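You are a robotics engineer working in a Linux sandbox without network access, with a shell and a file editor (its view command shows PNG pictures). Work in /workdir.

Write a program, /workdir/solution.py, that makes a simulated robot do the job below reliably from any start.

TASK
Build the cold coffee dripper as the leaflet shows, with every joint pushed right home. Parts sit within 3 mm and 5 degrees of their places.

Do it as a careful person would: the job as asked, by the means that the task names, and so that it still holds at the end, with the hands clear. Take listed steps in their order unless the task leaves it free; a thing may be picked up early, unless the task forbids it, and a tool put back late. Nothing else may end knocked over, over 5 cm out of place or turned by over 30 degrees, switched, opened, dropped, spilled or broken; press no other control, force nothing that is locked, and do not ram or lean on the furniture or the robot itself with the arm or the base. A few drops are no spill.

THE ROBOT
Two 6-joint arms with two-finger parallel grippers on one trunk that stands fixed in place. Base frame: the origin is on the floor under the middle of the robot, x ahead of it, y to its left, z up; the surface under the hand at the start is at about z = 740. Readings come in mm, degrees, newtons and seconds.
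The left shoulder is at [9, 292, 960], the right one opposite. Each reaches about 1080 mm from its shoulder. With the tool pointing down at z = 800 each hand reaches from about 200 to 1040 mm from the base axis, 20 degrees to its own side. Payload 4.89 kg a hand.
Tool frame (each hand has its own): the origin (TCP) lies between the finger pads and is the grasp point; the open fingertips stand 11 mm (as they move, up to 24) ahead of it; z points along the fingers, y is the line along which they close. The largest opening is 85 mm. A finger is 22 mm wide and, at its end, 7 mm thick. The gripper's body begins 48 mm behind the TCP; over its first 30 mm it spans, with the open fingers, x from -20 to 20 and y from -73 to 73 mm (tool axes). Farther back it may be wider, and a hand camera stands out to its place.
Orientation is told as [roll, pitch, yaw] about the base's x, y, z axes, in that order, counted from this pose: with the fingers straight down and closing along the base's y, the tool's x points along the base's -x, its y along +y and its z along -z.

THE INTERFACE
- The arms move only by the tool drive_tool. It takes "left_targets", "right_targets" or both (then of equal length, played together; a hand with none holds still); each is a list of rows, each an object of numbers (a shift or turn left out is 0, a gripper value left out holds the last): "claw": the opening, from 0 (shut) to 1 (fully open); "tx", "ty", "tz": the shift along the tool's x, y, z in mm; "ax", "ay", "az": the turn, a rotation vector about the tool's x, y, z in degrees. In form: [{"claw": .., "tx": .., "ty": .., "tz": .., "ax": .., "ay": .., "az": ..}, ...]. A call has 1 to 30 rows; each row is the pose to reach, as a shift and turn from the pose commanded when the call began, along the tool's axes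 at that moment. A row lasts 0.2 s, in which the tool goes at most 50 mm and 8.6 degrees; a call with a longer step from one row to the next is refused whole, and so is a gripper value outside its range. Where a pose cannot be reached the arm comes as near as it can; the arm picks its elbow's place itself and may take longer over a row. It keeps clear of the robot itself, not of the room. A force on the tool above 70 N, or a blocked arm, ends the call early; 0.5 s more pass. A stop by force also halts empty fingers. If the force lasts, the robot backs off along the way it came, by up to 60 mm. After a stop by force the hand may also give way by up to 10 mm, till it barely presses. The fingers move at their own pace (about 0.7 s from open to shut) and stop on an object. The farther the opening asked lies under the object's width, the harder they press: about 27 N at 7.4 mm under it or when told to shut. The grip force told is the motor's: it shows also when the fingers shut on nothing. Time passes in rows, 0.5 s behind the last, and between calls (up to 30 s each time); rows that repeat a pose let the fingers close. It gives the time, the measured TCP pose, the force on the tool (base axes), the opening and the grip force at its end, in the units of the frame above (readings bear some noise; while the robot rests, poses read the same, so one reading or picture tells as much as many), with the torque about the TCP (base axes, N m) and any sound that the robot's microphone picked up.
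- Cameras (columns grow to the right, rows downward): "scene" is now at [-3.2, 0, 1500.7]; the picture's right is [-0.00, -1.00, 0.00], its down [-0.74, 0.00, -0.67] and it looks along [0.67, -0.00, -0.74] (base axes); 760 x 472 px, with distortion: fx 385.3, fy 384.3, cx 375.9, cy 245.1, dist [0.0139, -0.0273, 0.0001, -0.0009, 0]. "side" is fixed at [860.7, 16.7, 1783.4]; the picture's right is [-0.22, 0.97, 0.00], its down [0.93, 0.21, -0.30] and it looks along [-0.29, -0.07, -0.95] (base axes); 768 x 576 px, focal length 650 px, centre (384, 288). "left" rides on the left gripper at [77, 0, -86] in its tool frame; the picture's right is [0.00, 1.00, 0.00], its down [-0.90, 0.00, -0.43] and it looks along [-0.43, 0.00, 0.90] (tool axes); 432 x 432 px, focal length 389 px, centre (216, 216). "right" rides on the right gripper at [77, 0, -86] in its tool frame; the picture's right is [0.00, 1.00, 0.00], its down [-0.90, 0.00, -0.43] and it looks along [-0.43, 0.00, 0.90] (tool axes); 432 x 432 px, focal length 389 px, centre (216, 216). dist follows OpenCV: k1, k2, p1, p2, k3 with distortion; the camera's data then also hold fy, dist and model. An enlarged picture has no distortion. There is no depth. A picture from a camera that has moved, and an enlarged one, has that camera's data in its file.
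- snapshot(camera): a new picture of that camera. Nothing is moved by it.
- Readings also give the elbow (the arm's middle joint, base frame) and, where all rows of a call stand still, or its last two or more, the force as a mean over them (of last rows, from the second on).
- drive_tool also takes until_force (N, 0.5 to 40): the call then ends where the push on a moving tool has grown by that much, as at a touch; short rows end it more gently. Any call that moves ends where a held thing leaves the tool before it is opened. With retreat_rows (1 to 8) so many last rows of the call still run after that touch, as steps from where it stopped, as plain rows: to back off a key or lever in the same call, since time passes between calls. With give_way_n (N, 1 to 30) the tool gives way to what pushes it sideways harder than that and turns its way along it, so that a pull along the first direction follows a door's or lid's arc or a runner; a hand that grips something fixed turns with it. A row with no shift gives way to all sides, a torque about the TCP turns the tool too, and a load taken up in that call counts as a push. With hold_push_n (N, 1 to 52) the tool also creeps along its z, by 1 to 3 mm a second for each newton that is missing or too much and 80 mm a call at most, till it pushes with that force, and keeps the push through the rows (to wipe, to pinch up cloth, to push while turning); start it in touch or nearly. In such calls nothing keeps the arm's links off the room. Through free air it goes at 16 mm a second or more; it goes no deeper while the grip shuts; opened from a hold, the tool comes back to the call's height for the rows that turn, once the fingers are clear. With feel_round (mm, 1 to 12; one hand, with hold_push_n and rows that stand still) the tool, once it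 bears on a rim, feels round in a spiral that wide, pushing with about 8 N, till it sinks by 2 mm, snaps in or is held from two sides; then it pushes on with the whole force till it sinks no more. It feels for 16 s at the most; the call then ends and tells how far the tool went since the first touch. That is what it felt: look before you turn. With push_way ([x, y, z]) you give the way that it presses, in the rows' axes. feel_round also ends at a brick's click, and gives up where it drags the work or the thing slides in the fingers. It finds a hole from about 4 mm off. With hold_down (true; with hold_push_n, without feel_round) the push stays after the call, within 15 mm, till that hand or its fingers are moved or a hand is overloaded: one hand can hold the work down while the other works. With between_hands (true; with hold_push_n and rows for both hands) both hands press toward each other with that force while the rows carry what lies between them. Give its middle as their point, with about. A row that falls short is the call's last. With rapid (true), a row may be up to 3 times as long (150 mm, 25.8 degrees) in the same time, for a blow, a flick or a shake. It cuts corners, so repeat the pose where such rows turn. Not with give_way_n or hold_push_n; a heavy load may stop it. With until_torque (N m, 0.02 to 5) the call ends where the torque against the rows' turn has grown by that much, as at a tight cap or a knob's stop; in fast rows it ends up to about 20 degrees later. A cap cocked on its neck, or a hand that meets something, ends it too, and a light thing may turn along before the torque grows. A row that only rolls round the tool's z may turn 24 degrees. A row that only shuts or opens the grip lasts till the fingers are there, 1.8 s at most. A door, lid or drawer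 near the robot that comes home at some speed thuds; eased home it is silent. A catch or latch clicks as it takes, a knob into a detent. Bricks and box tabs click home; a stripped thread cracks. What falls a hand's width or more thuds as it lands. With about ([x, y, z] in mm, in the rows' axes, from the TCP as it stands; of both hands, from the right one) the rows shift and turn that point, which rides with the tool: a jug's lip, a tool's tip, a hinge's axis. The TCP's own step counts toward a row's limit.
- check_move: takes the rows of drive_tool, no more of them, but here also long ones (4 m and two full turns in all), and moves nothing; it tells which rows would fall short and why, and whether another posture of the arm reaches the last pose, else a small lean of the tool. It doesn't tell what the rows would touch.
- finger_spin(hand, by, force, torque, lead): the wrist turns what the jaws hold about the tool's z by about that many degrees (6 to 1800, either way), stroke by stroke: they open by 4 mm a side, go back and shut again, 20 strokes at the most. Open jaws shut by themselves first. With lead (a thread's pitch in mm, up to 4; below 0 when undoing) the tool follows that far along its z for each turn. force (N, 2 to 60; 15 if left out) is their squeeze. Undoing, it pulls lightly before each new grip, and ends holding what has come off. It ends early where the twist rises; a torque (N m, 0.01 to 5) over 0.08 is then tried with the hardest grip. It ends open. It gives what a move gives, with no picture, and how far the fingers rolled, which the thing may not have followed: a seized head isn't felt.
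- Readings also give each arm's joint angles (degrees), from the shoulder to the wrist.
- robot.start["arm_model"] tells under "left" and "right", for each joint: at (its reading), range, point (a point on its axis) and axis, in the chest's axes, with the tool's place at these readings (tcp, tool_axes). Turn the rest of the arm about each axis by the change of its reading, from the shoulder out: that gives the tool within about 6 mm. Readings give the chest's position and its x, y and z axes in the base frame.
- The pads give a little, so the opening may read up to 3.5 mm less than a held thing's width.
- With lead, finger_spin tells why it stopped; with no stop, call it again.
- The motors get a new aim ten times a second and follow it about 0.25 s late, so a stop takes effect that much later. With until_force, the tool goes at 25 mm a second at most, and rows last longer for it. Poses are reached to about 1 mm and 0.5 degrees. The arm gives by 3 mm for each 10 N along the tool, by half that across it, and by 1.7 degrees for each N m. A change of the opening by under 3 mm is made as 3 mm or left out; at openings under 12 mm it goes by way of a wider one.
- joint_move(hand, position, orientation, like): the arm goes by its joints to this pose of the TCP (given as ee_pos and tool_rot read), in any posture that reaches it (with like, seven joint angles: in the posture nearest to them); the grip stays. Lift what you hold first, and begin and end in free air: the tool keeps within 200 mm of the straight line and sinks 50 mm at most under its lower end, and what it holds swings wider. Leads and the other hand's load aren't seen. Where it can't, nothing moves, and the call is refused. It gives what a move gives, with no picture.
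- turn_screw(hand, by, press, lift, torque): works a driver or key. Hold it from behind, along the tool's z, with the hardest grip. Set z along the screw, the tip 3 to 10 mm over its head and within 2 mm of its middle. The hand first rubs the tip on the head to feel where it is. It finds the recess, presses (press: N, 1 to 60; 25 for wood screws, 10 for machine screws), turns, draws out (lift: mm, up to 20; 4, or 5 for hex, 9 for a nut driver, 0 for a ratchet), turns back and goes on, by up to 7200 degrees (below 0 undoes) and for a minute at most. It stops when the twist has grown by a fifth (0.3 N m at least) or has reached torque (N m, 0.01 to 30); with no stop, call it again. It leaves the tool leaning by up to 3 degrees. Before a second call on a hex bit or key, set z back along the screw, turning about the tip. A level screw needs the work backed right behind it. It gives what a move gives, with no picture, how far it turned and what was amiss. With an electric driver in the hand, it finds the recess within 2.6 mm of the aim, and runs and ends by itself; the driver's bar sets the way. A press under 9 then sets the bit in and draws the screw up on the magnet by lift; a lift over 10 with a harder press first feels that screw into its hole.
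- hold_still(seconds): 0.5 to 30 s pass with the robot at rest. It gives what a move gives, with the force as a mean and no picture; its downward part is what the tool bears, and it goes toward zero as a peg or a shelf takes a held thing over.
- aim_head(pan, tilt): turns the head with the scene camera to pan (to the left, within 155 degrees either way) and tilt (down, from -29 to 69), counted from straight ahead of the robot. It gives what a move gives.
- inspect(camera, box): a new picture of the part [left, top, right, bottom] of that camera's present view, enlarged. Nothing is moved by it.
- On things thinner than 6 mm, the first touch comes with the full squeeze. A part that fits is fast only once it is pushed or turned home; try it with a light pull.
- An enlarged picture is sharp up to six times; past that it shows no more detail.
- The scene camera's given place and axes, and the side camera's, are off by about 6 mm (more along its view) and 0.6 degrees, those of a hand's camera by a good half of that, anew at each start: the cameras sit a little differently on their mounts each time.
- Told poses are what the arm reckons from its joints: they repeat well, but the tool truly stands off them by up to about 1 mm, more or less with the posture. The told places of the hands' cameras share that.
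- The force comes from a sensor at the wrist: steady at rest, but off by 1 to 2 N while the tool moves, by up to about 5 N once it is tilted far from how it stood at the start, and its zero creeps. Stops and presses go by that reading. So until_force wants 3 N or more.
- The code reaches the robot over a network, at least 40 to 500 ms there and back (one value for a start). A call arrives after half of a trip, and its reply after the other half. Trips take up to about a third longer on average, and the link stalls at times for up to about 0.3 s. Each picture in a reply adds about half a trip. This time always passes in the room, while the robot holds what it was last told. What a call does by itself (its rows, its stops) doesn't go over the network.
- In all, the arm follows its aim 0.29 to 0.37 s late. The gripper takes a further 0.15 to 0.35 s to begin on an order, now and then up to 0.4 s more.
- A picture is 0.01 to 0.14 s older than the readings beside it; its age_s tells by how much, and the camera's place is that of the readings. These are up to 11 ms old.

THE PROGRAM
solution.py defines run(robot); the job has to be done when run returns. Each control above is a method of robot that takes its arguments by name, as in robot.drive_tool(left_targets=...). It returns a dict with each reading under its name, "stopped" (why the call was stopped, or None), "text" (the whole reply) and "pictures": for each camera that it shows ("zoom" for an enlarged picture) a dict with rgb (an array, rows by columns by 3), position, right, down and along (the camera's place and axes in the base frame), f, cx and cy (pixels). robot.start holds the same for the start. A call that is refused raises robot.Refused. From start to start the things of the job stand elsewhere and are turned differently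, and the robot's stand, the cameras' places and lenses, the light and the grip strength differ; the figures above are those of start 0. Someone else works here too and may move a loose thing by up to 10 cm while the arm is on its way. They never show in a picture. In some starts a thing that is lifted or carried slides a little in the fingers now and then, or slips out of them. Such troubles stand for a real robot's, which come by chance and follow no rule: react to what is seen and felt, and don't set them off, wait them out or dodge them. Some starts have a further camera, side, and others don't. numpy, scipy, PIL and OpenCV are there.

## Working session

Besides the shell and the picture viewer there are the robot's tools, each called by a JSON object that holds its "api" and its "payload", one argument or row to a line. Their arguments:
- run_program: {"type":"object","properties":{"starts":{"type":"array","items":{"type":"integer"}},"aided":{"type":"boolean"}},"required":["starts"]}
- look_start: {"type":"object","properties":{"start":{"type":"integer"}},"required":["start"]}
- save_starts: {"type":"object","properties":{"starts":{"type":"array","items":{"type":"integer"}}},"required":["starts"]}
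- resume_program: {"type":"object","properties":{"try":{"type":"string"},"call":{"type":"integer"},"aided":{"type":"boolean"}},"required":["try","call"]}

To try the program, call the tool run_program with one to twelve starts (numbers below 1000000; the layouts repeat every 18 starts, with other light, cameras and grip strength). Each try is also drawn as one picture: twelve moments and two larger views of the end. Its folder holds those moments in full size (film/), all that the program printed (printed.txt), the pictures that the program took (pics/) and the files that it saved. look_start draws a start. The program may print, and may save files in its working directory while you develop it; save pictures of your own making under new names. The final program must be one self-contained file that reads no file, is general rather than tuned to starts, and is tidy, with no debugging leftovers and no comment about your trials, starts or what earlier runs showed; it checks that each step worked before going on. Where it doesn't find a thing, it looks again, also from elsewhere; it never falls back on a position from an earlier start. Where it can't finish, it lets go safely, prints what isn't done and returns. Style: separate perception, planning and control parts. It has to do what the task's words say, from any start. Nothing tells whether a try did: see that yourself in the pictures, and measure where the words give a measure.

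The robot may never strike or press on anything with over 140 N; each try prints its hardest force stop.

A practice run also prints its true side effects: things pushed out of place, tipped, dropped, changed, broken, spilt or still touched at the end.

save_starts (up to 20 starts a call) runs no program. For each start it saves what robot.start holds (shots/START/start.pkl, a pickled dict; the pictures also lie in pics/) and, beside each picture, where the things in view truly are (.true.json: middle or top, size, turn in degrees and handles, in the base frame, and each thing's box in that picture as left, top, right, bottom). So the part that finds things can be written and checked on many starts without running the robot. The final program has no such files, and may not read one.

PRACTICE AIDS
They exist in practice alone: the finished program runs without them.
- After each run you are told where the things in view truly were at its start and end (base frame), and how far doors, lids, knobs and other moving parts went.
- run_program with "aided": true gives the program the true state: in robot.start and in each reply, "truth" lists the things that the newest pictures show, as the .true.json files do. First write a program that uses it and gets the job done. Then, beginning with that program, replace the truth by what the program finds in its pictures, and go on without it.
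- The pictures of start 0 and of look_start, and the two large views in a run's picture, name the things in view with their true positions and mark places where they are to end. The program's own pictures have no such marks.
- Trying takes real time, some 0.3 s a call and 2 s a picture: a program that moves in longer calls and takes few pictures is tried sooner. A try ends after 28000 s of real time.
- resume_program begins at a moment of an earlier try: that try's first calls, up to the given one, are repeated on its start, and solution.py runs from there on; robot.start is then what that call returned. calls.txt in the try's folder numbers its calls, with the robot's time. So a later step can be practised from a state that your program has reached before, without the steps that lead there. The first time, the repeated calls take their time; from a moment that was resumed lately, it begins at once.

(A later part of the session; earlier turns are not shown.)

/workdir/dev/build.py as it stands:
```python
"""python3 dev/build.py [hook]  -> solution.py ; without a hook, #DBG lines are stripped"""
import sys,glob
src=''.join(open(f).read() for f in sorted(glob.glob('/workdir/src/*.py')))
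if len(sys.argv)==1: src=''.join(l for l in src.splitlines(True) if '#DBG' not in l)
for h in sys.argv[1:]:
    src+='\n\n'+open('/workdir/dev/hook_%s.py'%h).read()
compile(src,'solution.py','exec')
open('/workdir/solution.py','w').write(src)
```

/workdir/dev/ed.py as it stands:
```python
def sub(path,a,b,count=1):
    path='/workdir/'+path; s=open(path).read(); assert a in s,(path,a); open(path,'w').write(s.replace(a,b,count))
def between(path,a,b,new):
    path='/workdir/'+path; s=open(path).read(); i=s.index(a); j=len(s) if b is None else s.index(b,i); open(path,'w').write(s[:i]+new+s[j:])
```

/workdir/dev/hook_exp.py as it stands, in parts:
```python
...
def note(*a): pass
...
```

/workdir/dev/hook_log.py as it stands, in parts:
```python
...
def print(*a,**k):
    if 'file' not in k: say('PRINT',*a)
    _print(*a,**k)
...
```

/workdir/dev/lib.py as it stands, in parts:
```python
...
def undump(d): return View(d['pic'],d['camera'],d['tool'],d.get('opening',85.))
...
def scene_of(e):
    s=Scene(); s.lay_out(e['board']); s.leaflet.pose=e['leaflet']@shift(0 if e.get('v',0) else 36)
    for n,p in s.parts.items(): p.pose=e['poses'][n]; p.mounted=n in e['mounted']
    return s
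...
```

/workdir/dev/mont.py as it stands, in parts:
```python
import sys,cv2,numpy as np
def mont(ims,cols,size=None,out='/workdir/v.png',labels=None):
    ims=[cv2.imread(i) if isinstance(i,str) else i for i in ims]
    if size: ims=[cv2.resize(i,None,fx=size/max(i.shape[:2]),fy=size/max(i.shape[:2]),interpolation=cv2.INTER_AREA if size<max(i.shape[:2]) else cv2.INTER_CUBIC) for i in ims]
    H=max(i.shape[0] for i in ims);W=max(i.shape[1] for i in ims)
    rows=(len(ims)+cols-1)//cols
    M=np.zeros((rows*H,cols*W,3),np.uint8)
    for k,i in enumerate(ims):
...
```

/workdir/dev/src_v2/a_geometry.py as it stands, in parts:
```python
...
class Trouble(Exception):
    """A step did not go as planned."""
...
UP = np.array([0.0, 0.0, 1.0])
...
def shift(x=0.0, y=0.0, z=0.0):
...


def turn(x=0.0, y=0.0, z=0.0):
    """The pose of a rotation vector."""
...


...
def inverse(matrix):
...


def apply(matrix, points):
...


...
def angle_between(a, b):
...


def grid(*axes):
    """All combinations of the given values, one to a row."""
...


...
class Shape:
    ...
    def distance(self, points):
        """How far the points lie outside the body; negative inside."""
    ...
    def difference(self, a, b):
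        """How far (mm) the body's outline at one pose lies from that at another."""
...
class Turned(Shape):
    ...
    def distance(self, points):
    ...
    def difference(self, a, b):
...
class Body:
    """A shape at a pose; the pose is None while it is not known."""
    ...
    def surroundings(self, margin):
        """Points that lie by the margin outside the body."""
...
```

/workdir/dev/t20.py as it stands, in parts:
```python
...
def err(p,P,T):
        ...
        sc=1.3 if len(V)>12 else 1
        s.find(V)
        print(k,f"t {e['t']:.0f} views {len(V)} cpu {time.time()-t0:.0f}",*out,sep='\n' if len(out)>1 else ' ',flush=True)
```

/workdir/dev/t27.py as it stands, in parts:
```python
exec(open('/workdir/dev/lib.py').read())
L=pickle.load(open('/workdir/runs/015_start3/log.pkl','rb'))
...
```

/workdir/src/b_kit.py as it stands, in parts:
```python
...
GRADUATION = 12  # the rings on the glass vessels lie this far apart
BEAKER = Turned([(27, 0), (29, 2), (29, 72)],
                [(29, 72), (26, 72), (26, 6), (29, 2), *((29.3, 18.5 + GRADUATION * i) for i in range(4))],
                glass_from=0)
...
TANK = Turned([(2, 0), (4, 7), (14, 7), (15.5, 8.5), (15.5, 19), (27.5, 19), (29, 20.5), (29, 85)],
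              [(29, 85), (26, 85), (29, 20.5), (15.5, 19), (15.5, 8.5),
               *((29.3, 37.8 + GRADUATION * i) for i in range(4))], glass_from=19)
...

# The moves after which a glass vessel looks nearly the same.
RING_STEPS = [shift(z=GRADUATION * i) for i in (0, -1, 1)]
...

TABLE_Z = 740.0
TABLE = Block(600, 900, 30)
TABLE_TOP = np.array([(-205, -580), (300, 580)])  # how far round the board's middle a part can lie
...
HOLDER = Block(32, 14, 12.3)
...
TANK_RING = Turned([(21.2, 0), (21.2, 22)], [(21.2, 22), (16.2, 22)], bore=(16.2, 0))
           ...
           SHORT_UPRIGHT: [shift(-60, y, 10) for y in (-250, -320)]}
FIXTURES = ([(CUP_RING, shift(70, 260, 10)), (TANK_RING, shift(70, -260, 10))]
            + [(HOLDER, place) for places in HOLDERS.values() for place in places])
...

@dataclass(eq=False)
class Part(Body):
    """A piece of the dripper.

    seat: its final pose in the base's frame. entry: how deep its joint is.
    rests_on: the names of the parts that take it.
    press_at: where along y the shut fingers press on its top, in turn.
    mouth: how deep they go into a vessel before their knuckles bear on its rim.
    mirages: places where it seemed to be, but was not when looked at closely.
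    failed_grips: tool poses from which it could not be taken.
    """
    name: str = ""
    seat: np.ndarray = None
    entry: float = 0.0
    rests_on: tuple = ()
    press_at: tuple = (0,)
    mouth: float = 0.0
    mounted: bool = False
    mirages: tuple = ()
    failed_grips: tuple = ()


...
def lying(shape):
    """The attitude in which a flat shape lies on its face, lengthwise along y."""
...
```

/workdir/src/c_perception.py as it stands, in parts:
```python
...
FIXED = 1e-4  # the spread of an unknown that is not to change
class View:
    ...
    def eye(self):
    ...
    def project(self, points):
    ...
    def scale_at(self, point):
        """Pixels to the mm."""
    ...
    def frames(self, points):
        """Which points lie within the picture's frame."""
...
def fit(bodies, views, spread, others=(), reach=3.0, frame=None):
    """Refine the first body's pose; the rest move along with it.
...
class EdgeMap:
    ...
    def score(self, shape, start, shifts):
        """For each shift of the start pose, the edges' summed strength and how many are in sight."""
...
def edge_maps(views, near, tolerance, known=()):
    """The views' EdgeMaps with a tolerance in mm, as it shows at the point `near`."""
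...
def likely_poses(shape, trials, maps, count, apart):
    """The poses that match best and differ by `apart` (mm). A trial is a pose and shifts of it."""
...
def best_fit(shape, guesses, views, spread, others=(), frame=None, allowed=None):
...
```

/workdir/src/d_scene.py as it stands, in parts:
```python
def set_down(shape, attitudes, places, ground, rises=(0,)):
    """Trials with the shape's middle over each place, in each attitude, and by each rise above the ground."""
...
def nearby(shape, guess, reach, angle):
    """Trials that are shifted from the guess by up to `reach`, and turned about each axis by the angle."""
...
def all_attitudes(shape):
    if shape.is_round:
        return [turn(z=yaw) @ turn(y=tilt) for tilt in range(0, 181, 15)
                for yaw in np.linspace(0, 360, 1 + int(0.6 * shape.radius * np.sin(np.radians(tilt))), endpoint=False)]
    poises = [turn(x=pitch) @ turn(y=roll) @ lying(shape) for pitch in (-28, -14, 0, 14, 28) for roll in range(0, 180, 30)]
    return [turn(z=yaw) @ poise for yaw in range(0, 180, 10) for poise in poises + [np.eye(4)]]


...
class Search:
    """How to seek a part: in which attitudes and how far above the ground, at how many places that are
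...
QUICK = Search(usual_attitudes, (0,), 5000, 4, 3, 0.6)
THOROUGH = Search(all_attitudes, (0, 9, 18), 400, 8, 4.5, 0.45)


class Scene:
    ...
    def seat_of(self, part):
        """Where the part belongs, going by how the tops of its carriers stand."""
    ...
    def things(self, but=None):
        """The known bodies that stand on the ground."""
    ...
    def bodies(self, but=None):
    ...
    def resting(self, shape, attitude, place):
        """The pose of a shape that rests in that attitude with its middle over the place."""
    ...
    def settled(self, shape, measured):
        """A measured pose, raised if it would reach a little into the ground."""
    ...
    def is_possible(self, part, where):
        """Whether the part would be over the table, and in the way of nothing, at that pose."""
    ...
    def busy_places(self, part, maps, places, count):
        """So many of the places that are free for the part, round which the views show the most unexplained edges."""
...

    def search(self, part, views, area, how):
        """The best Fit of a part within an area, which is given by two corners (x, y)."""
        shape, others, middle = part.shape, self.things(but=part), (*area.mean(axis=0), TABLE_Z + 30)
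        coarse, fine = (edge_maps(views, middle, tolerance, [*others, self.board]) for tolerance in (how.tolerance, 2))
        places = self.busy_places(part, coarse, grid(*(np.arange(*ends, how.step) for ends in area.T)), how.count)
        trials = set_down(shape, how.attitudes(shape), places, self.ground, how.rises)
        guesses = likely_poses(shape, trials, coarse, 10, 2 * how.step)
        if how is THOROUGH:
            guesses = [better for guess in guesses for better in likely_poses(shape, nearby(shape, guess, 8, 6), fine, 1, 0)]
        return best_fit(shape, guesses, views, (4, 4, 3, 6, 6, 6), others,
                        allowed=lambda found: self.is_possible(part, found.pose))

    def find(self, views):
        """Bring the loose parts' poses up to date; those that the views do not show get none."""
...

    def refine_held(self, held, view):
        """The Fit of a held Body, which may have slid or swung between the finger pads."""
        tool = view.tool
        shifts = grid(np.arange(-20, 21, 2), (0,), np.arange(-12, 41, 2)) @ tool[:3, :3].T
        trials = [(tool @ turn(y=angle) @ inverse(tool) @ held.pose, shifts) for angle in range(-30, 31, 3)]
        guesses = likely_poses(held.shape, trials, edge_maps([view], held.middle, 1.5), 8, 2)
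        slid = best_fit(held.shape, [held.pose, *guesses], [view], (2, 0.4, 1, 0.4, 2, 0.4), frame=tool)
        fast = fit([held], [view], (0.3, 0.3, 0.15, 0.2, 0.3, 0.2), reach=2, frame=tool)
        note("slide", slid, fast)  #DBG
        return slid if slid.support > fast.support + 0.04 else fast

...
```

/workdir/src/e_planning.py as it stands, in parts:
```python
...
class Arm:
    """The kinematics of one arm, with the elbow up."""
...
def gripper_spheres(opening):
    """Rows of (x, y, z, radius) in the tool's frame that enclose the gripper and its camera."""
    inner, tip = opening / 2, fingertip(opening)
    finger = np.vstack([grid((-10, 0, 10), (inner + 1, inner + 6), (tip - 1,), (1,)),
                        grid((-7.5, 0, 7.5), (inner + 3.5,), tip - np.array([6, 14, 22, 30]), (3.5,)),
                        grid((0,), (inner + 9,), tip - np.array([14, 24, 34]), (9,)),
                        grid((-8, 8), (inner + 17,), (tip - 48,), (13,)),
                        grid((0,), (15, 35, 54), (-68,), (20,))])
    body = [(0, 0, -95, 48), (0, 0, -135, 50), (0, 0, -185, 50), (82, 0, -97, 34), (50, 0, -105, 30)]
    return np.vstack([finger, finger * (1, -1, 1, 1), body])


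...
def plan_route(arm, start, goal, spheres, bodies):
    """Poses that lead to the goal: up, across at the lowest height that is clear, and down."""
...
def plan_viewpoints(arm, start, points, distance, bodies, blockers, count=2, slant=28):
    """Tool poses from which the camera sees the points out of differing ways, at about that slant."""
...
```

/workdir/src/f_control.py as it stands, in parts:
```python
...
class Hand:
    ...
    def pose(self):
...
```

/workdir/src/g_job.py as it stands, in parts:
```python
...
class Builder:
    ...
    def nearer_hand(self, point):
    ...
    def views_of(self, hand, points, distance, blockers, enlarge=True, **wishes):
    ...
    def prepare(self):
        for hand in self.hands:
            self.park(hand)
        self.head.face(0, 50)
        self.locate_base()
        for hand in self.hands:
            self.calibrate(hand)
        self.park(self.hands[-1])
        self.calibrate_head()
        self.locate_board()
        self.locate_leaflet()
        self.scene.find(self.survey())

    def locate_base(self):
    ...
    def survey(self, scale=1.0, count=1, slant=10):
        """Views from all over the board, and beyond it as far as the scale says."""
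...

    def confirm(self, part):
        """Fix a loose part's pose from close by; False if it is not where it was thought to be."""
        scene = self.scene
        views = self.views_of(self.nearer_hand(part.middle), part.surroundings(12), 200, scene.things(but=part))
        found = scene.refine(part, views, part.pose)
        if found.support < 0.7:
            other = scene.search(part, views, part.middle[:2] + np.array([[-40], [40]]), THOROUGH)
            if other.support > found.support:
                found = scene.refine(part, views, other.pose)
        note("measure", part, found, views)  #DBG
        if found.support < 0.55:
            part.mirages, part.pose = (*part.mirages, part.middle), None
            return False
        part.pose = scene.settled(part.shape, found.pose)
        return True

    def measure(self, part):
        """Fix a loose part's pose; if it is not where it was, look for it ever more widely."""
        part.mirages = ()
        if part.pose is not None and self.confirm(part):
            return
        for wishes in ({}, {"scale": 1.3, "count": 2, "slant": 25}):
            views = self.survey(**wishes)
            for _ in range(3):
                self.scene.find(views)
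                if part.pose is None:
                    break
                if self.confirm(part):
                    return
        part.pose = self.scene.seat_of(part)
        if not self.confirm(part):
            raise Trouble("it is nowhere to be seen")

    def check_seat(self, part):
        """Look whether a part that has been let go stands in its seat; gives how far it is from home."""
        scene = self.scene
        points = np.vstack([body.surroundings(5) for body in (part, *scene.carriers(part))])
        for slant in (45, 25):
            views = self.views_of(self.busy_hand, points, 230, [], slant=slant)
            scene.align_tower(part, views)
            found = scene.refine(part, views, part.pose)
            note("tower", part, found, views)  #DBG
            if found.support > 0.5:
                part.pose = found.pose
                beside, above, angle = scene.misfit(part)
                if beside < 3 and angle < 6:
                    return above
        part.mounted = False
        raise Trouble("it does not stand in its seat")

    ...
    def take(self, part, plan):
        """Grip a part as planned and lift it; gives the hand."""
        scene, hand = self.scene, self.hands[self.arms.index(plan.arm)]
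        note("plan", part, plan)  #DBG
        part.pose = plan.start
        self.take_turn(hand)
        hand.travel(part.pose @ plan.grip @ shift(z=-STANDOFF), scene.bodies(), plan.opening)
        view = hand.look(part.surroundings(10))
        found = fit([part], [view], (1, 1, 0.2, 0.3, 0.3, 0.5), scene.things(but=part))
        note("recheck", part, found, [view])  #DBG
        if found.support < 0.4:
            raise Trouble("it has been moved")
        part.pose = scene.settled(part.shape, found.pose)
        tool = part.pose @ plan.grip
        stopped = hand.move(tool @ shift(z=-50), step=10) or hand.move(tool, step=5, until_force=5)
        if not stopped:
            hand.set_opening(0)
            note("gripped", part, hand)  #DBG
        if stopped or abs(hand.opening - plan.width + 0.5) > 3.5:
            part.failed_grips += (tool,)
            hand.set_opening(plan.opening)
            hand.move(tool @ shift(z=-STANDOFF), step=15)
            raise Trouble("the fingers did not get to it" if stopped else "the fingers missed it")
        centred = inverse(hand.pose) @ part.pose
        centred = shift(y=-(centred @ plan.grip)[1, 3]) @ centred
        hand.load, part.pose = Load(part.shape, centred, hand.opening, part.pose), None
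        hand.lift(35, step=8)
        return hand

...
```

View /workdir/v.png

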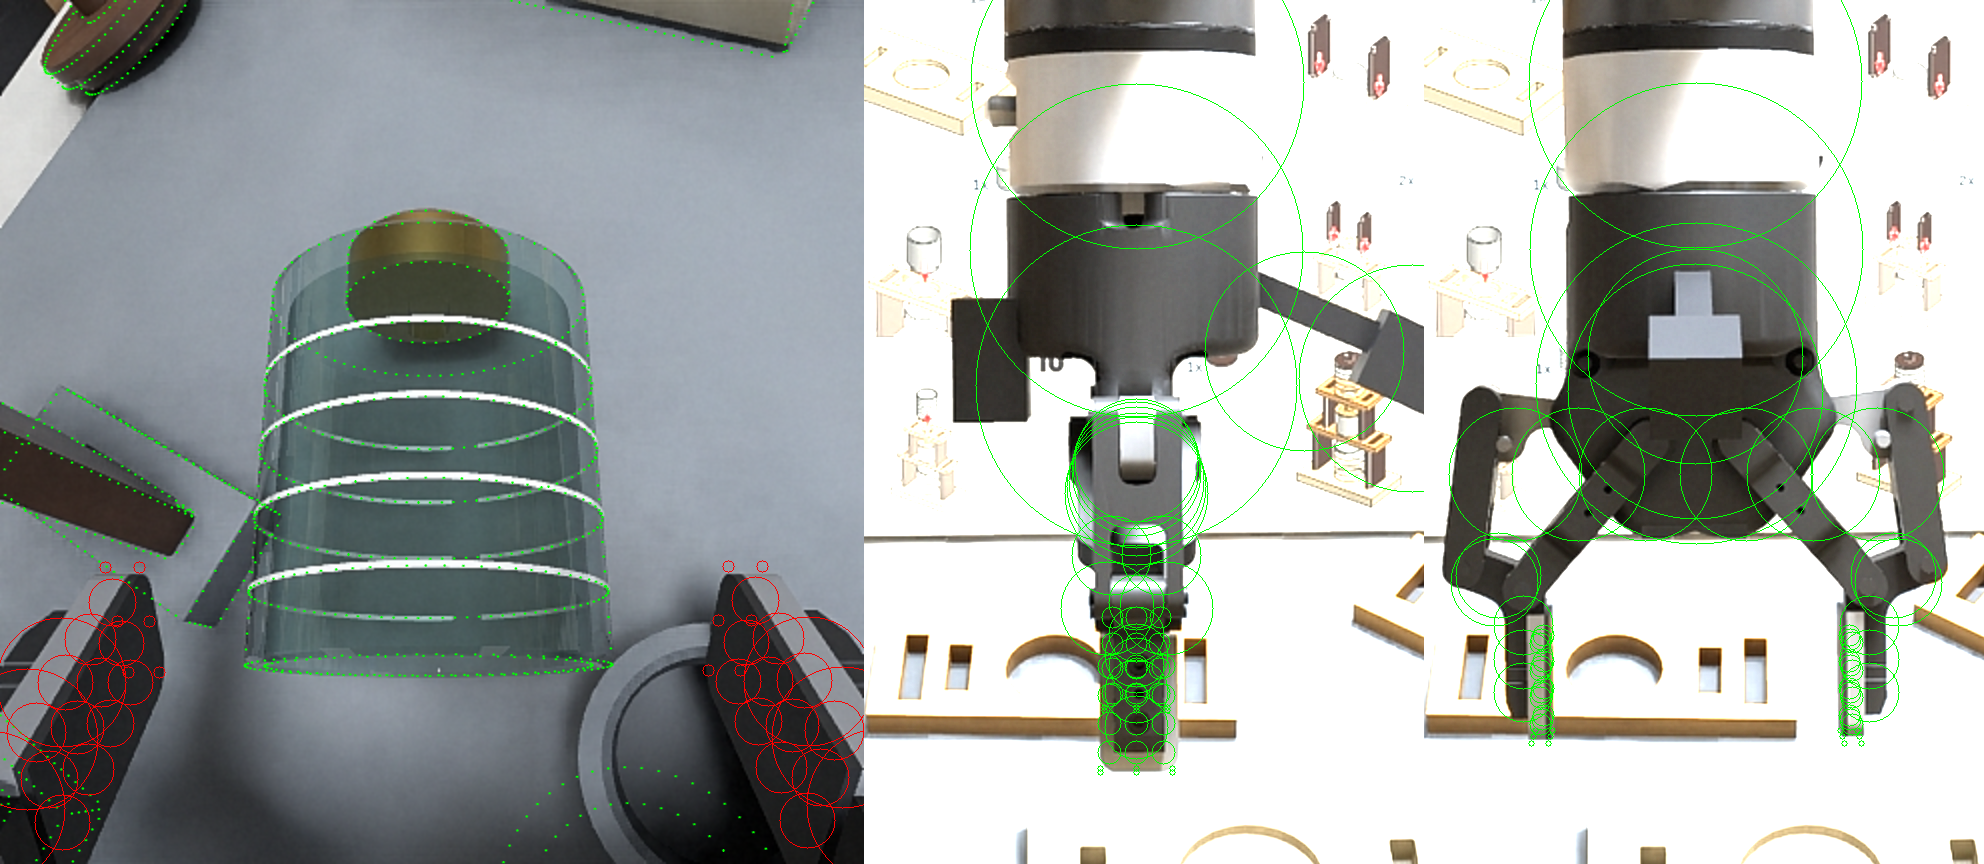

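```bash
cd /workdir && cat > dev/t29.py <<'E'
exec(open('/workdir/dev/lib.py').read())
cv2.setNumThreads(1)
seen=set()
for f in sorted(glob.glob('/workdir/runs/01[235]_*/log.pkl')+glob.glob('/workdir/runs/009_*/log.pkl')):
    k=int(f.split('start')[1].split('/')[0])
    if k in seen: continue
    L=pickle.load(open(f,'rb')); e=next((e for e in L if e['kind']=='survey'),None)
    if e is None: continue
    seen.add(k); s=scene_of(e); V=[undump(d) for d in e['views']]; o=[]
    for b in s.fixtures:
        if b.shape is HOLDER:
            f=fit([b],V,(3,3,FIXED,FIXED,FIXED,2),[p for p in s.parts.values() if p.pose is not None])
        else:
            st=np.arange(-120,121,3); maps=edge_maps(V,b.middle,2.5)
            g=likely_poses(b.shape,[(b.pose,grid(st,st,(0,)))],maps,6,5)
            f=best_fit(b.shape,g,V,(3,3,FIXED,FIXED,FIXED,FIXED))
        o.append(f"{(inverse(s.board.pose)@f.pose)[:2,3].round(0)} {f.support:.2f}")
    print(k,*o,flush=True)
E
OMP_NUM_THREADS=1 python3 dev/t29.py
```

```text
0 [ 70. 260.] 0.68 [  69. -235.] 0.71 [-61. 250.] 0.67 [-60. 320.] 0.75 [ -59. -250.] 0.70 [ -59. -320.] 0.75
3 [ 70. 260.] 0.77 [  70. -235.] 0.71 [-60. 250.] 0.81 [-60. 320.] 0.70 [ -60. -250.] 0.87 [ -60. -320.] 0.88
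4 [ 69. 260.] 0.61 [  69. -235.] 0.74 [-62. 250.] 0.68 [-62. 321.] 0.79 [ -60. -250.] 0.78 [ -60. -321.] 0.73
1 [ 70. 260.] 0.77 [  69. -235.] 0.66 [-60. 250.] 0.90 [-60. 320.] 0.81 [ -61. -250.] 0.81 [ -61. -320.] 0.67
12 [ 70. 260.] 0.76 [  69. -235.] 0.62 [-61. 250.] 0.85 [-60. 320.] 0.71 [ -60. -250.] 0.89 [ -60. -320.] 0.78
13 [ 70. 260.] 0.80 [  69. -235.] 0.68 [-60. 250.] 0.89 [-60. 320.] 0.84 [ -60. -250.] 0.87 [ -60. -320.] 0.78
16 [ 71. 260.] 0.86 [  69. -235.] 0.68 [-60. 250.] 0.79 [-60. 320.] 0.78 [ -60. -250.] 0.87 [ -60. -320.] 0.83
2 [ 71. 260.] 0.79 [  70. -235.] 0.77 [-60. 250.] 0.89 [-60. 320.] 0.79 [ -60. -250.] 0.81 [ -60. -320.] 0.61
7 [ 70. 261.] 0.67 [  70. -235.] 0.71 [-60. 251.] 0.87 [-60. 320.] 0.79 [ -60. -250.] 0.80 [ -60. -320.] 0.85
9 [ 70. 260.] 0.69 [  69. -235.] 0.67 [-60. 250.] 0.73 [-60. 320.] 0.76 [ -60. -250.] 0.82 [ -60. -320.] 0.78
10 [ 70. 260.] 0.73 [  69. -235.] 0.67 [-60. 250.] 0.85 [-60. 320.] 0.67 [ -61. -250.] 0.74 [ -60. -320.] 0.62
11 [ 70. 260.] 0.86 [  69. -235.] 0.77 [-60. 250.] 0.84 [-60. 320.] 0.74 [ -60. -250.] 0.82 [ -60. -320.] 0.71
14 [ 70. 260.] 0.74 [  70. -235.] 0.67 [-60. 250.] 0.87 [-60. 320.] 0.70 [ -60. -250.] 0.89 [ -60. -320.] 0.74
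5 [ 70. 260.] 0.74 [  69. -235.] 0.70 [-60. 250.] 0.81 [-60. 320.] 0.82 [ -61. -250.] 0.83 [ -60. -320.] 0.76
6 [ 70. 260.] 0.60 [  69. -235.] 0.75 [-60. 250.] 0.75 [-60. 320.] 0.71 [ -60. -250.] 0.83 [ -60. -320.] 0.79
8 [ 68. 259.] 0.64 [  69. -235.] 0.60 [-61. 250.] 0.59 [-60. 320.] 0.64 [ -60. -250.] 0.87 [ -60. -320.] 0.75
15 [ 71. 260.] 0.81 [  69. -235.] 0.68 [-60. 250.] 0.85 [-60. 320.] 0.72 [ -60. -250.] 0.77 [ -60. -321.] 0.82
17 [ 70. 260.] 0.74 [  69. -235.] 0.73 [-60. 250.] 0.72 [-61. 320.] 0.80 [ -60. -250.] 0.65 [ -60. -320.] 0.72
```

```bash
cd /workdir && cp -r src dev/src_v3 && cat > /tmp/e.py <<'E'
import sys; sys.path.insert(0,'/workdir/dev')
from ed import *
sub('src/b_kit.py','(TANK_RING, shift(70, -260, 10))','(TANK_RING, shift(70, -235, 10))')
between('src/b_kit.py','# The moves after which a glass','TABLE_Z =','''# The moves after which a glass vessel looks nearly the same: by one ring, and end for end.
LOOKALIKES = {shape: [shift(z=GRADUATION * i) @ end for i in (0, -1, 1) for end in (shift(), shift(z=z) @ turn(x=180))]
              for shape, z in ((BEAKER, 73), (TANK, 111.6))}

''')
sub('src/e_planning.py','''                        grid((0,), (15, 35, 54), (-68,), (20,))])
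    body = [(0, 0, -95, 48), (0, 0, -135, 50), (0, 0, -185, 50), (82, 0, -97, 34), (50, 0, -105, 30)]
''','''                        grid((0,), (15, 35, 54), (-68,), (20,)), (0, 56, -85, 16)])
    body = [(0, 0, -95, 48), (0, 0, -135, 50), (0, 0, -185, 50), (-40, 0, -102, 27),
            (50, 0, -105, 30), (82, 0, -97, 34)]
''')
between('src/d_scene.py','    poises = [turn(x=pitch)','@dataclass\nclass Search','''    poises = [turn(x=pitch) @ turn(y=roll) @ lying(shape) for pitch in range(-70, 71, 14) for roll in range(0, 180, 30)]
    return [turn(z=yaw) @ poise for yaw in range(0, 180, 10) for poise in poises + [np.eye(4)]]


''')
between('src/d_scene.py','    def search(self, part','    def refine_held','''    def fit_part(self, part, guesses, views, spread, allowed=None):
        """The best Fit from the guesses, and from the poses in which the part looks nearly the same."""
        shape, others = part.shape, self.things(but=part)
        found = best_fit(shape, guesses, views, spread, others, allowed=allowed)
        if found.pose is None:
            return found
        alike = [found.pose @ move for move in LOOKALIKES.get(shape, [shift()])]
        return best_fit(shape, alike, views, spread, others, allowed=allowed)

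    def search(self, part, views, area, how):
        """The best Fit of a part within an area, which is given by two corners (x, y)."""
        shape, middle, known = part.shape, (*area.mean(axis=0), TABLE_Z + 30), [*self.things(but=part), self.board]
        coarse, fine = (edge_maps(views, middle, tolerance, known) for tolerance in (how.tolerance, 2))
        places = self.busy_places(part, coarse, grid(*(np.arange(*ends, how.step) for ends in area.T)), how.count)
        trials = set_down(shape, how.attitudes(shape), places, self.ground, how.rises)
        guesses = likely_poses(shape, trials, coarse, 10, 2 * how.step)
        if how is THOROUGH:
            guesses = [near for guess in guesses for near in likely_poses(shape, nearby(shape, guess, 8, 6), fine, 1, 0)]
        return self.fit_part(part, guesses, views, (4, 4, 3, 6, 6, 6), lambda found: self.is_possible(part, found.pose))

    def doubted(self, views):
        """The loose parts that the views do not clearly show where they are thought to be."""
        doubtful = []
        for part in self.loose:
            if part.pose is not None:
                found = fit([part], views, (3, 3, 2, 3, 3, 3), self.things(but=part))
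                note("find", "check", part, found)  #DBG
                if found.support > QUICK.enough:
                    part.pose = found.pose
                else:
                    doubtful.append(part)
        return doubtful

    def find_missing(self, views):
        """Seek the loose parts whose poses are not known; gives those that were found in unusual ways."""
        area, unusual = self.board.middle[:2] + TABLE_TOP, []
        for how in (QUICK, THOROUGH):
            fits, sought = {}, [part for part in self.loose if part.pose is None]
            while sought:
                fits.update({part: self.search(part, views, area, how) for part in sought if part not in fits})
                best = max(sought, key=lambda part: fits[part].support)
                note("find", how.attitudes.__name__, best, fits[best])  #DBG
                if fits[best].support < how.enough:
                    break
                best.pose = fits[best].pose
                sought.remove(best)
                unusual += [best] * (how is THOROUGH)
                fits = {part: found for part, found in fits.items()
                        if found.pose is None or self.is_possible(part, found.pose)}
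        return unusual

    def refine(self, part, views, guess):
        """The best Fit of a part that is within a centimetre of the guessed pose."""
        maps = edge_maps(views, guess[:3, 3], 1.5)
        guesses = likely_poses(part.shape, nearby(part.shape, guess, 10, 5), maps, 5, 2)
        return self.fit_part(part, [guess, *guesses], views, (3, 3, 2, 4, 4, 4))

    def refine_widely(self, part, views):
        """The best Fit of a loose part, which may also have been nudged or have toppled."""
        found = self.refine(part, views, part.pose)
        if found.support < CONVINCING:
            other = self.search(part, views, part.middle[:2] + np.array([[-40], [40]]), THOROUGH)
            if other.support > found.support:
                return self.refine(part, views, other.pose)
        return found

''')
sub('src/d_scene.py','''THOROUGH = Search(all_attitudes, (0, 9, 18), 400, 8, 4.5, 0.45)
''','''THOROUGH = Search(all_attitudes, (0, 9, 18), 400, 8, 4.5, 0.42)
CONVINCING, PLAUSIBLE = 0.7, 0.55  # the support of a part in views from close by
''')
sub('src/g_job.py','''        self.scene.find(self.survey())
''','''        self.locate_parts()
''')
between('src/g_job.py','    def confirm(self, part)','    def check_seat','''    def confirm(self, part):
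        """Fix a loose part's pose from close by; False if it is not clearly seen near where it was expected."""
        scene, expected = self.scene, part.middle
        for _ in range(2):
            aim = part.middle
            views = self.views_of(self.nearer_hand(aim), part.surroundings(12), 200, scene.things(but=part))
            found = scene.refine_widely(part, views)
            note("measure", part, found, views)  #DBG
            if found.support < PLAUSIBLE:
                break
            part.pose = scene.settled(part.shape, found.pose)
            if np.linalg.norm(part.middle - aim) < 12:
                break
        if found.support < CONVINCING:
            part.mirages, part.pose = (*part.mirages, expected), None
            part.glimpse = max(part.glimpse or found, found, key=lambda each: each.support)
        return part.pose is not None

    def locate_parts(self, **wishes):
        """Bring the loose parts' poses up to date: from afar, and where that leaves doubt, from close by."""
        views = self.survey(**wishes)
        for part in self.scene.doubted(views):
            self.confirm(part)
        for _ in range(3):
            if all([self.confirm(part) for part in self.scene.find_missing(views)]):
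                break

    def measure(self, part):
        """Fix a loose part's pose; if it is not where it was, look for it ever more widely."""
        part.mirages, part.glimpse = (), None
        for wishes in ({}, {"scale": 1.3, "count": 2, "slant": 25}):
            if part.pose is not None and self.confirm(part):
                return
            self.locate_parts(**wishes)
        if part.pose is None:
            part.pose = self.scene.seat_of(part)
        if not self.confirm(part):
            if part.glimpse.support < PLAUSIBLE:
                raise Trouble("it is nowhere to be seen")
            part.pose = self.scene.settled(part.shape, part.glimpse.pose)

''')
sub('src/b_kit.py','''    failed_grips: tool poses''','''    glimpse: the best of the close looks that did not convince.
    failed_grips: tool poses''')
sub('src/b_kit.py','''    failed_grips: tuple = ()''','''    glimpse: object = None
    failed_grips: tuple = ()''')
sub('src/g_job.py','''        if found.support < 0.4:
            raise Trouble("it has been moved")
''','''        if found.support < 0.4:
            part.failed_grips += (part.pose @ plan.grip,)
            raise Trouble("it is not seen between the fingers")
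''')
E
python3 /tmp/e.py && python3 dev/build.py log && awk 'length>120{print FILENAME": "FNR": "length}' src/*.py
```

```text
src/d_scene.py: 176: 121
src/d_scene.py: 209: 121
```

```bash
cd /workdir && cat > /tmp/e.py <<'E'
import sys; sys.path.insert(0,'/workdir/dev')
from ed import *
sub('src/d_scene.py','''gives those that were found in unusual ways."""
        area, unusual = self.board''','''gives the finds that are open to doubt."""
        area, doubtful = self.board''')
sub('src/d_scene.py','''                unusual += [best] * (how is THOROUGH)
''','''                if fits[best].support < CONVINCING:
                    doubtful.append(best)
''')
sub('src/d_scene.py','return unusual','return doubtful')
sub('src/d_scene.py','''  # the support of a part in views from close by''','''  # the support that leaves no doubt, and that which is worth a try''')
sub('src/d_scene.py','''            guesses = [near for guess in guesses for near in likely_poses(shape, nearby(shape, guess, 8, 6), fine, 1, 0)]
''','''            guesses = sum((likely_poses(shape, nearby(shape, guess, 8, 6), fine, 1, 0) for guess in guesses), [])
''')
E
python3 /tmp/e.py; sed -n 176p src/d_scene.py
cat > dev/t30.py <<'E'
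exec(open('/workdir/dev/lib.py').read())
cv2.setNumThreads(1)
for k in (0,3,12,16,9):
    f=sorted(glob.glob(f'/workdir/runs/0[01][9235]_start{k}/log.pkl'))[-1]
    e=[e for e in pickle.load(open(f,'rb')) if e['kind']=='measure'][0]; s=scene_of(e)
    st=pickle.load(open(f'shots/{k}/start.pkl','rb')); arms=[Arm(h,st) for h in('left','right')]
    p=s.parts['lid']; bad=[]
    for pl in s.board.middle[:2]+grid(np.linspace(-200,295,5),np.linspace(-575,575,7)):
        p.pose=s.resting(p.shape,np.eye(4),pl)
        if not s.is_possible(p,p.pose): continue
        arm=min(arms,key=lambda a:np.linalg.norm(a.foot-p.middle)); at=arm.rest
        try:
            for t in plan_viewpoints(arm,at,p.surroundings(12),200,s.bodies(),s.things(but=p)):
                plan_route(arm,at,t,gripper_spheres(85),s.bodies()); at=t
            plan_route(arm,at,arm.rest,gripper_spheres(85),s.bodies())
        except Trouble as t: bad.append((pl.round().tolist(),str(t)[:14]))
    print(k,s.board.middle,bad,flush=True)
E
OMP_NUM_THREADS=1 python3 dev/t30.py
```

```text
        inside = np.any([body.distance(core) < 0 for body in self.bodies(but=part) if body not in self.fixtures], axis=0)
0 [674.85 -45.94 744.51] []
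3 [679.09  -5.55 744.92] []
12 [630.83 -32.52 746.73] []
16 [576.    14.41 744.78] []
9 [669.44  66.48 745.02] []
```

```bash
cd /workdir && cat > /tmp/e.py <<'E'
import sys; sys.path.insert(0,'/workdir/dev')
from ed import *
sub('src/d_scene.py','''        inside = np.any([body.distance(core) < 0 for body in self.bodies(but=part) if body not in self.fixtures], axis=0)
''','''        solids = [body for body in self.bodies(but=part) if body not in self.fixtures]
        inside = np.any([body.distance(core) < 0 for body in solids], axis=0)
''')
sub('dev/t20.py','s.find(V)','''D=s.doubted(V)
        for p in D:
            if err(p,p.pose,T)[:2]!='ok': p.pose=None
        s.find_missing(V)''')
E
python3 /tmp/e.py; python3 dev/build.py log; (OMP_NUM_THREADS=1 timeout 560 python3 dev/t20.py 015 3 9 16 > a.txt 2>&1 &  OMP_NUM_THREADS=1 timeout 560 python3 dev/t20.py 015 6 15 17 > b.txt 2>&1; wait); cat a.txt b.txt
```

```text
16
t 110 views 12 cpu 56
   usual beaker 0.35 BAD d 10.7 tilt 178/23
   all_a beaker 0.63 ok  d 1.9 tilt 23/23
16 t 209 views 12 cpu 9
16 t 371 views 12 cpu 9
16 t 485 views 12 cpu 15
16
t 608 views 12 cpu 16
   usual lid 0.36 BAD d 799.2 tilt 8/0
   all_a lid 0.38 BAD d 796.8 tilt 17/0
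16
t 693 views 18 cpu 20
   usual lid 0.42 BAD d 746.9 tilt 10/0
   all_a lid 0.42 BAD d 794.0 tilt 7/0
16
t 1110 views 12 cpu 40
   check filter cup 0.12 BAD d 307.9 tilt 1/93
   usual lid 0.34 BAD d 748.9 tilt 13/0
   all_a lid 0.47 BAD d 793.5 tilt 157/0
   all_a filter cup 0.31 BAD d 467.7 tilt 105/93
16
t 1253 views 12 cpu 39
   check filter cup 0.33 BAD d 475.4 tilt 137/93
   usual lid 0.36 BAD d 799.0 tilt 7/0
   all_a filter cup 0.58 BAD d 484.5 tilt 136/93
   all_a lid 0.43 BAD d 793.8 tilt 157/0
16
t 1380 views 12 cpu 40
   check filter cup 0.41 BAD d 484.5 tilt 136/93
   usual lid 0.31 BAD d 745.6 tilt 5/0
   all_a filter cup 0.36 BAD d 553.0 tilt 116/93
16
t 1509 views 12 cpu 58
   usual filter cup 0.32 BAD d 380.3 tilt 5/93
   all_a lid 0.41 BAD d 801.1 tilt 32/0
16
t 1602 views 18 cpu 99
   usual lid 0.43 BAD d 746.2 tilt 10/0
   all_a lid 0.52 BAD d 778.1 tilt 15/0
   all_a filter cup 0.43 BAD d 858.1 tilt 40/93
   all_a beaker 0.39 BAD d 1106.2 tilt 140/90
16
t 1684 views 12 cpu 91
   check filter cup 0.28 BAD d 853.0 tilt 125/93
   check lid 0.45 BAD d 769.7 tilt 21/0
   usual beaker 0.31 BAD d 793.3 tilt 178/90
   all_a filter cup 0.59 BAD d 484.6 tilt 137/93
   all_a lid 0.42 BAD d 796.6 tilt 145/0
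15 t 109 views 12 cpu 29
15 t 198 views 12 cpu 3
15 t 372 views 12 cpu 9
15 t 474 views 12 cpu 10
15
t 577 views 12 cpu 35
   usual tank 0.23 BAD d 1216.0 tilt 2/171
   all_a tank 0.29 BAD d 1160.7 tilt 115/171
15
t 670 views 18 cpu 42
   usual tank 0.25 BAD d 1131.2 tilt 3/171
   all_a tank 0.26 BAD d 1370.4 tilt 148/171
15
t 1124 views 12 cpu 75
   usual left tall upright 0.59 ok  d 4.9 tilt 83/102
   all_a left tall upright 0.81 ok  d 1.2 tilt 78/102
   all_a tank 0.30 BAD d 1163.7 tilt 114/171
15
t 1258 views 12 cpu 81
   usual tank 0.25 BAD d 1333.4 tilt 3/171
   all_a right tall upright 0.90 ok  d 0.3 tilt 90/90
   all_a tank 0.31 BAD d 1166.6 tilt 115/171
15
t 1447 views 12 cpu 76
   usual tank 0.39 BAD d 1262.0 tilt 175/171
   all_a beaker 0.69 ok  d 2.2 tilt 22/22
   all_a tank 0.00 none
15
t 1576 views 12 cpu 69
   usual filter cup 0.26 BAD d 499.0 tilt 3/90
   all_a filter cup 0.82 ok  d 2.3 tilt 91/90
   all_a tank 0.00 none
17
t 132 views 12 cpu 67
   usual tank 0.40 BAD d 37.5 tilt 3/90
   all_a tank 0.49 BAD d 69.3 tilt 140/90
```

```bash
cd /workdir && grep -n "tank" runs/015_start17/log.txt | head -12 | cut -c1-170; cat > dev/t31.py <<'E'
exec(open('/workdir/dev/lib.py').read())
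cv2.setNumThreads(1)
ims=[]
for run in sys.argv[1:]:
    L=pickle.load(open(f'/workdir/runs/{run}/log.pkl','rb')); e=next(e for e in L if e['kind']=='survey'); V=[undump(d) for d in e['views']]
    good=[x for x in L if x['kind']=='measure' and x['part']=='tank' and x['fits'][0][1]>0.75][0]
    s=scene_of(next(x for x in L if x['kind']=='measure')); p=s.parts['tank']; P=good['fits'][0][0]; b=Body(TANK,P)
    print(run,'found',p.middle if p.pose is not None else None,'true',b.middle,angle_between(P[:3,2],UP),'support',fit([b],V,(3,3,2,3,3,3),s.things(but=p)).support)
    for v in V:
        if v.frames(b.middle):
            print('  ',v.tool is None,round(v.scale_at(b.middle),2),round(fit([b],[v],(1,1,1,1,1,1),s.things(but=p)).support,2))
            c=v.project(b.middle); r=75*v.scale_at(b.middle)
            M=np.array([[150/r,0,150-c[0]*150/r],[0,150/r,150-c[1]*150/r]]); ims.append(cv2.warpAffine(v.rgb[...,::-1],M,(300,300)))
ims+=[np.zeros_like(ims[0])]*(-len(ims)%5)
cv2.imwrite('v.png',np.vstack([np.hstack(ims[i:i+5]) for i in range(0,len(ims),5)]))
E
OMP_NUM_THREADS=1 python3 dev/t31.py 015_start17 015_start9 012_start9
```

```text
15: 132.3 c60 find usual_attitudes tank 0.40 at [ 508.6 -136.1  790.5] tilt 2.8 err [-34.4   9.9  12.5] true tilt 90
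16: 132.3 c60 find all_attitudes tank 0.50 at [ 499.9 -130.3  808.7] tilt 39.4 err [-43.1  15.7  30.7] true tilt 90
32: 235.3 c96 find check tank 0.46 at [ 500.2 -130.2  808.5] tilt 39.6 err [-42.8  15.8  30.5] true tilt 90
36: 235.3 c96 find all_attitudes tank 0.44 at [ 501.9 -131.5  796. ] tilt 39.4 err [-41.1  14.5  18. ] true tilt 90
49: 274.9 c100 find all_attitudes tank 0.44 at [ 501.9 -131.5  796. ] tilt 39.4 err [-41.1  14.5  18. ] true tilt 90
62: 312.7 c104 find all_attitudes tank 0.44 at [ 501.9 -131.5  796. ] tilt 39.4 err [-41.1  14.5  18. ] true tilt 90
86: 475.0 c149 find all_attitudes tank 0.43 at [ 502.6 -133.7  804.3] tilt 46.7 err [-40.4  12.3  26.3] true tilt 90
99: 514.8 c153 find all_attitudes tank 0.43 at [ 502.6 -133.7  804.3] tilt 46.7 err [-40.4  12.3  26.3] true tilt 90
112: 552.4 c157 find all_attitudes tank 0.43 at [ 502.6 -133.7  804.3] tilt 46.7 err [-40.4  12.3  26.3] true tilt 90
125: 671.6 c194 find all_attitudes tank 0.71 at [ 542.8 -146.3  776.5] tilt 90.7 err [-0.2 -0.3 -1.5] true tilt 90
143: 790.3 c234 find check tank 0.72 at [ 541.7 -145.9  778.1] tilt 90.5 err [-1.3  0.1  0.1] true tilt 90
158: 894.7 c267 find check tank 0.71 at [ 543.  -146.4  776.3] tilt 90.8 err [ 0.  -0.4 -1.7] true tilt 90
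015_start17 found [ 499.95 -130.32  808.74] true [ 552.88 -148.53  778.38] 88.93793970223089 support 0.5772231221199036
   True 2.03 0.48
   True 1.66 0.5
   True 1.57 0.46
   True 1.91 0.4
   False 1.13 0.44
   False 1.13 0.44
   False 1.17 0.38
015_start9 found [ 612.62 -109.    804.15] true [ 653.67 -121.95  778.47] 89.28257034219948 support 0.7635203003883362
   True 1.71 0.77
   True 1.63 0.78
   True 1.95 0.81
   False 1.11 0.78
   False 1.13 0.69
012_start9 found [ 652.78 -122.1   780.01] true [ 654.14 -122.02  778.66] 90.37793968888586 support 0.7625108361244202
   True 1.69 0.76
   True 1.63 0.78
   True 1.95 0.8
   False 1.11 0.73
   False 1.13 0.69
```

View /workdir/v.png

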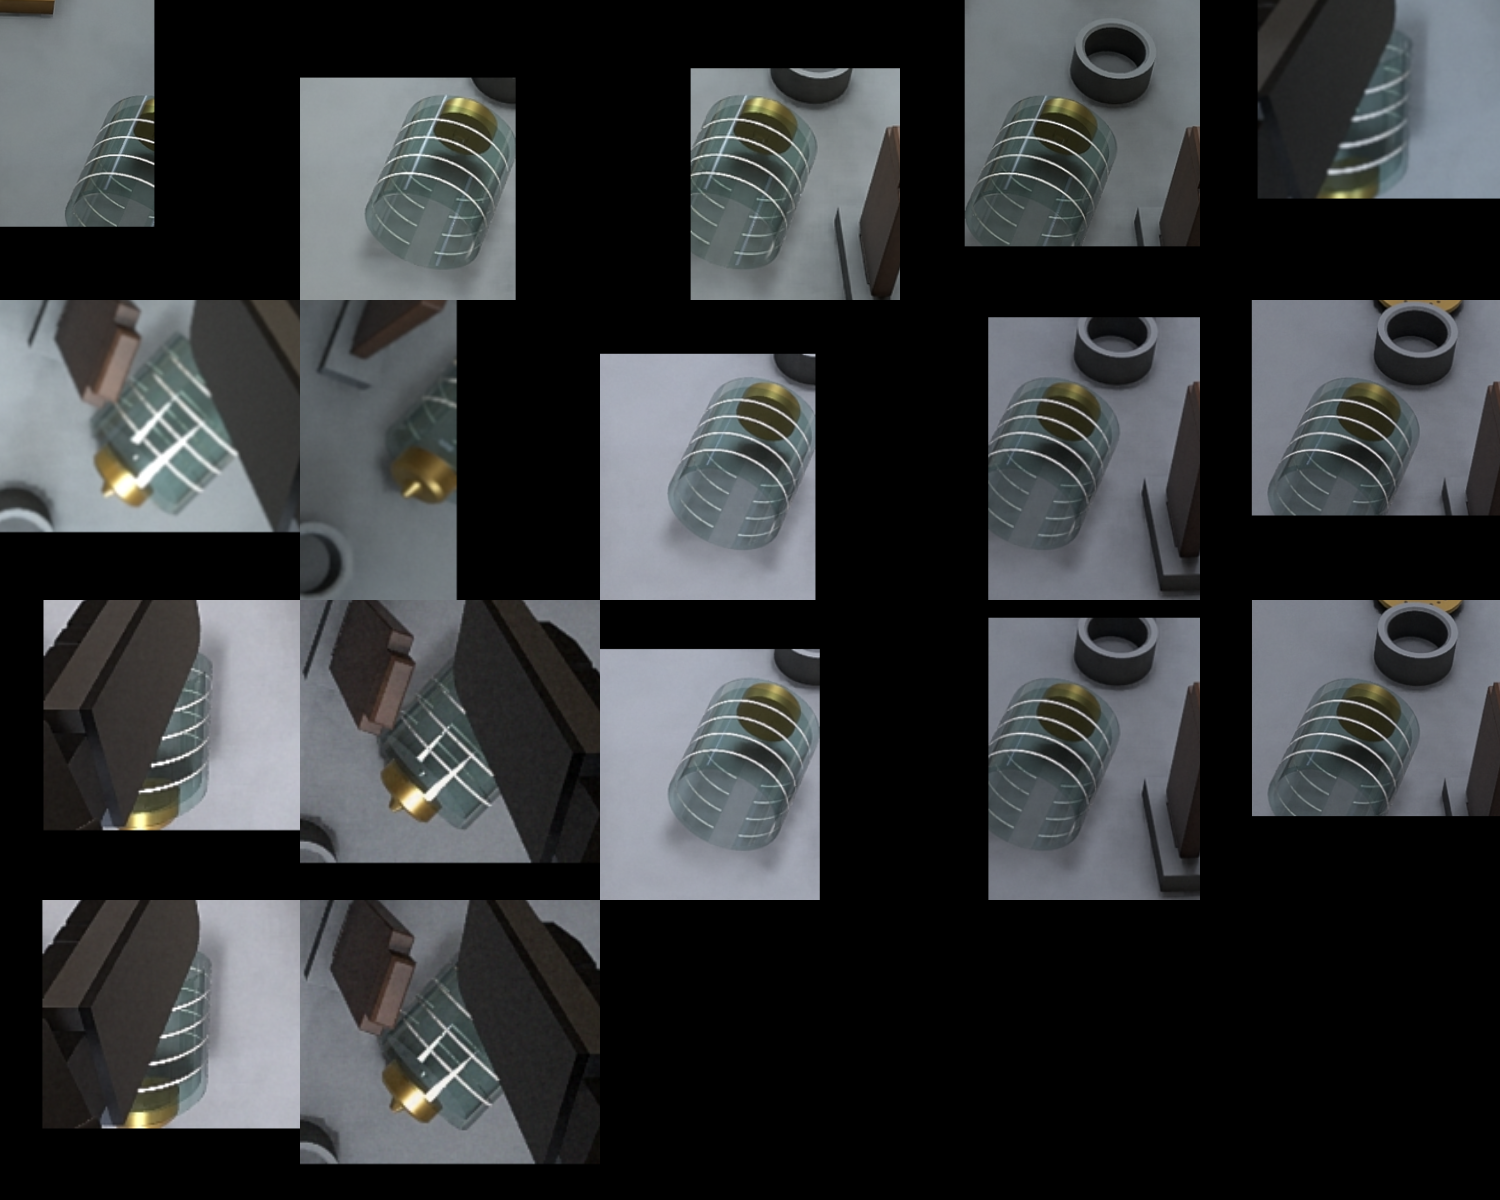

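```bash
cd /workdir && cat > dev/t32.py <<'E'
exec(open('/workdir/dev/lib.py').read())
cv2.setNumThreads(1)
for run in sys.argv[1:]:
    L=pickle.load(open(f'/workdir/runs/{run}/log.pkl','rb')); e=next(e for e in L if e['kind']=='survey'); V=[undump(d) for d in e['views']]
    good=[x for x in L if x['kind'] in('measure','find') and x['part']=='tank' and x['fits'][0][1]>0.7][0]
    s=scene_of(next(x for x in L if x['kind']=='measure')); p=s.parts['tank']; p.pose=None; P=good['fits'][0][0]; b=Body(TANK,P)
    how=THOROUGH; area=s.board.middle[:2]+TABLE_TOP; known=[*s.things(but=p),s.board]; mid=(*area.mean(axis=0),770)
    coarse=edge_maps(V,mid,how.tolerance,known)
    allp=s.busy_places(p,coarse,grid(*(np.arange(*ends,how.step) for ends in area.T)),100000)
    d=np.linalg.norm(allp-b.middle[:2],axis=1); print(run,'rank of true place',np.where(d<7)[0],'support',fit([b],V,(3,3,2,3,3,3),s.things(but=p)).support)
    def sc(P):
        a,n=np.sum([m.score(TANK,P,np.zeros((1,3))) for m in coarse if m.view.frames(apply(P,TANK.middle))],axis=0); return (a/(n+25))[0],n[0]
    print(' true score',sc(P))
    for g in likely_poses(TANK,set_down(TANK,all_attitudes(TANK),allp[:400],s.ground,how.rises),coarse,14,16):
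        print('  ',np.round(sc(g),2),apply(g,TANK.middle)-b.middle,round(angle_between(g[:3,2],UP)),round(TANK.difference(g,P)))
E
OMP_NUM_THREADS=1 python3 dev/t32.py 015_start17 015_start9
```

```text
015_start17 rank of true place [0 2 5] support 0.7159037590026855
 true score (np.float64(0.6069631450342997), np.float64(1033.0))
   [  0.63 773.  ] [-50.96  18.22  32.13] 135 201
   [  0.63 865.  ] [-26.96  10.22   8.63] 45 78
   [  0.62 720.  ] [-42.96  18.22  19.37] 30 116
   [  0.62 728.  ] [-50.96  18.22  32.14] 15 142
   [  0.62 755.  ] [-50.96  18.22  41.87] 150 191
   [  0.62 821.  ] [-34.96  10.22  26.68] 60 77
   [  0.61 737.  ] [-42.96  18.22  26.63] 45 105
   [  0.62 767.  ] [-42.96  18.22  23.87] 150 175
   [  0.62 814.  ] [-34.96  10.22  30.13] 165 153
   [  0.61 669.  ] [-50.96  18.22  28.37] 30 124
   [  0.61 773.  ] [-42.96  10.22  26.63] 45 99
   [  0.62 797.  ] [-34.96  10.22  10.37] 30 100
   [  0.61 779.  ] [-50.96  18.22  41.13] 135 206
   [  0.61 864.  ] [-34.96  10.22  23.87] 150 164
015_start9 rank of true place [0 1] support 0.7635203003883362
 true score (np.float64(0.6220090580094089), np.float64(862.0))
   [  0.65 749.  ] [-53.23  16.43  31.11] 135 203
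   [  0.64 780.  ] [-37.23   8.43  25.67] 60 77
   [  0.64 703.  ] [-45.23  16.43  18.36] 30 115
   [  0.64 709.  ] [-61.23  16.43  40.11] 135 210
   [  0.64 733.  ] [-45.23  16.43  25.62] 45 105
   [  0.64 662.  ] [-61.23  16.43  40.86] 150 197
   [  0.64 799.  ] [-29.23   8.43   7.62] 45 78
   [ 0.62 89.  ] [210.77  32.43   6.67] 60 273
   [  0.63 890.  ] [-37.23   8.43  31.11] 135 188
   [  0.63 842.  ] [-21.23   8.43   7.67] 60 55
   [  0.63 857.  ] [-29.23   8.43  25.62] 45 90
   [  0.63 771.  ] [-37.23   8.43  38.11] 165 155
   [  0.62 773.  ] [-37.23   8.43  22.86] 150 166
   [  0.63 760.  ] [-45.23  16.43  22.11] 135 188
```

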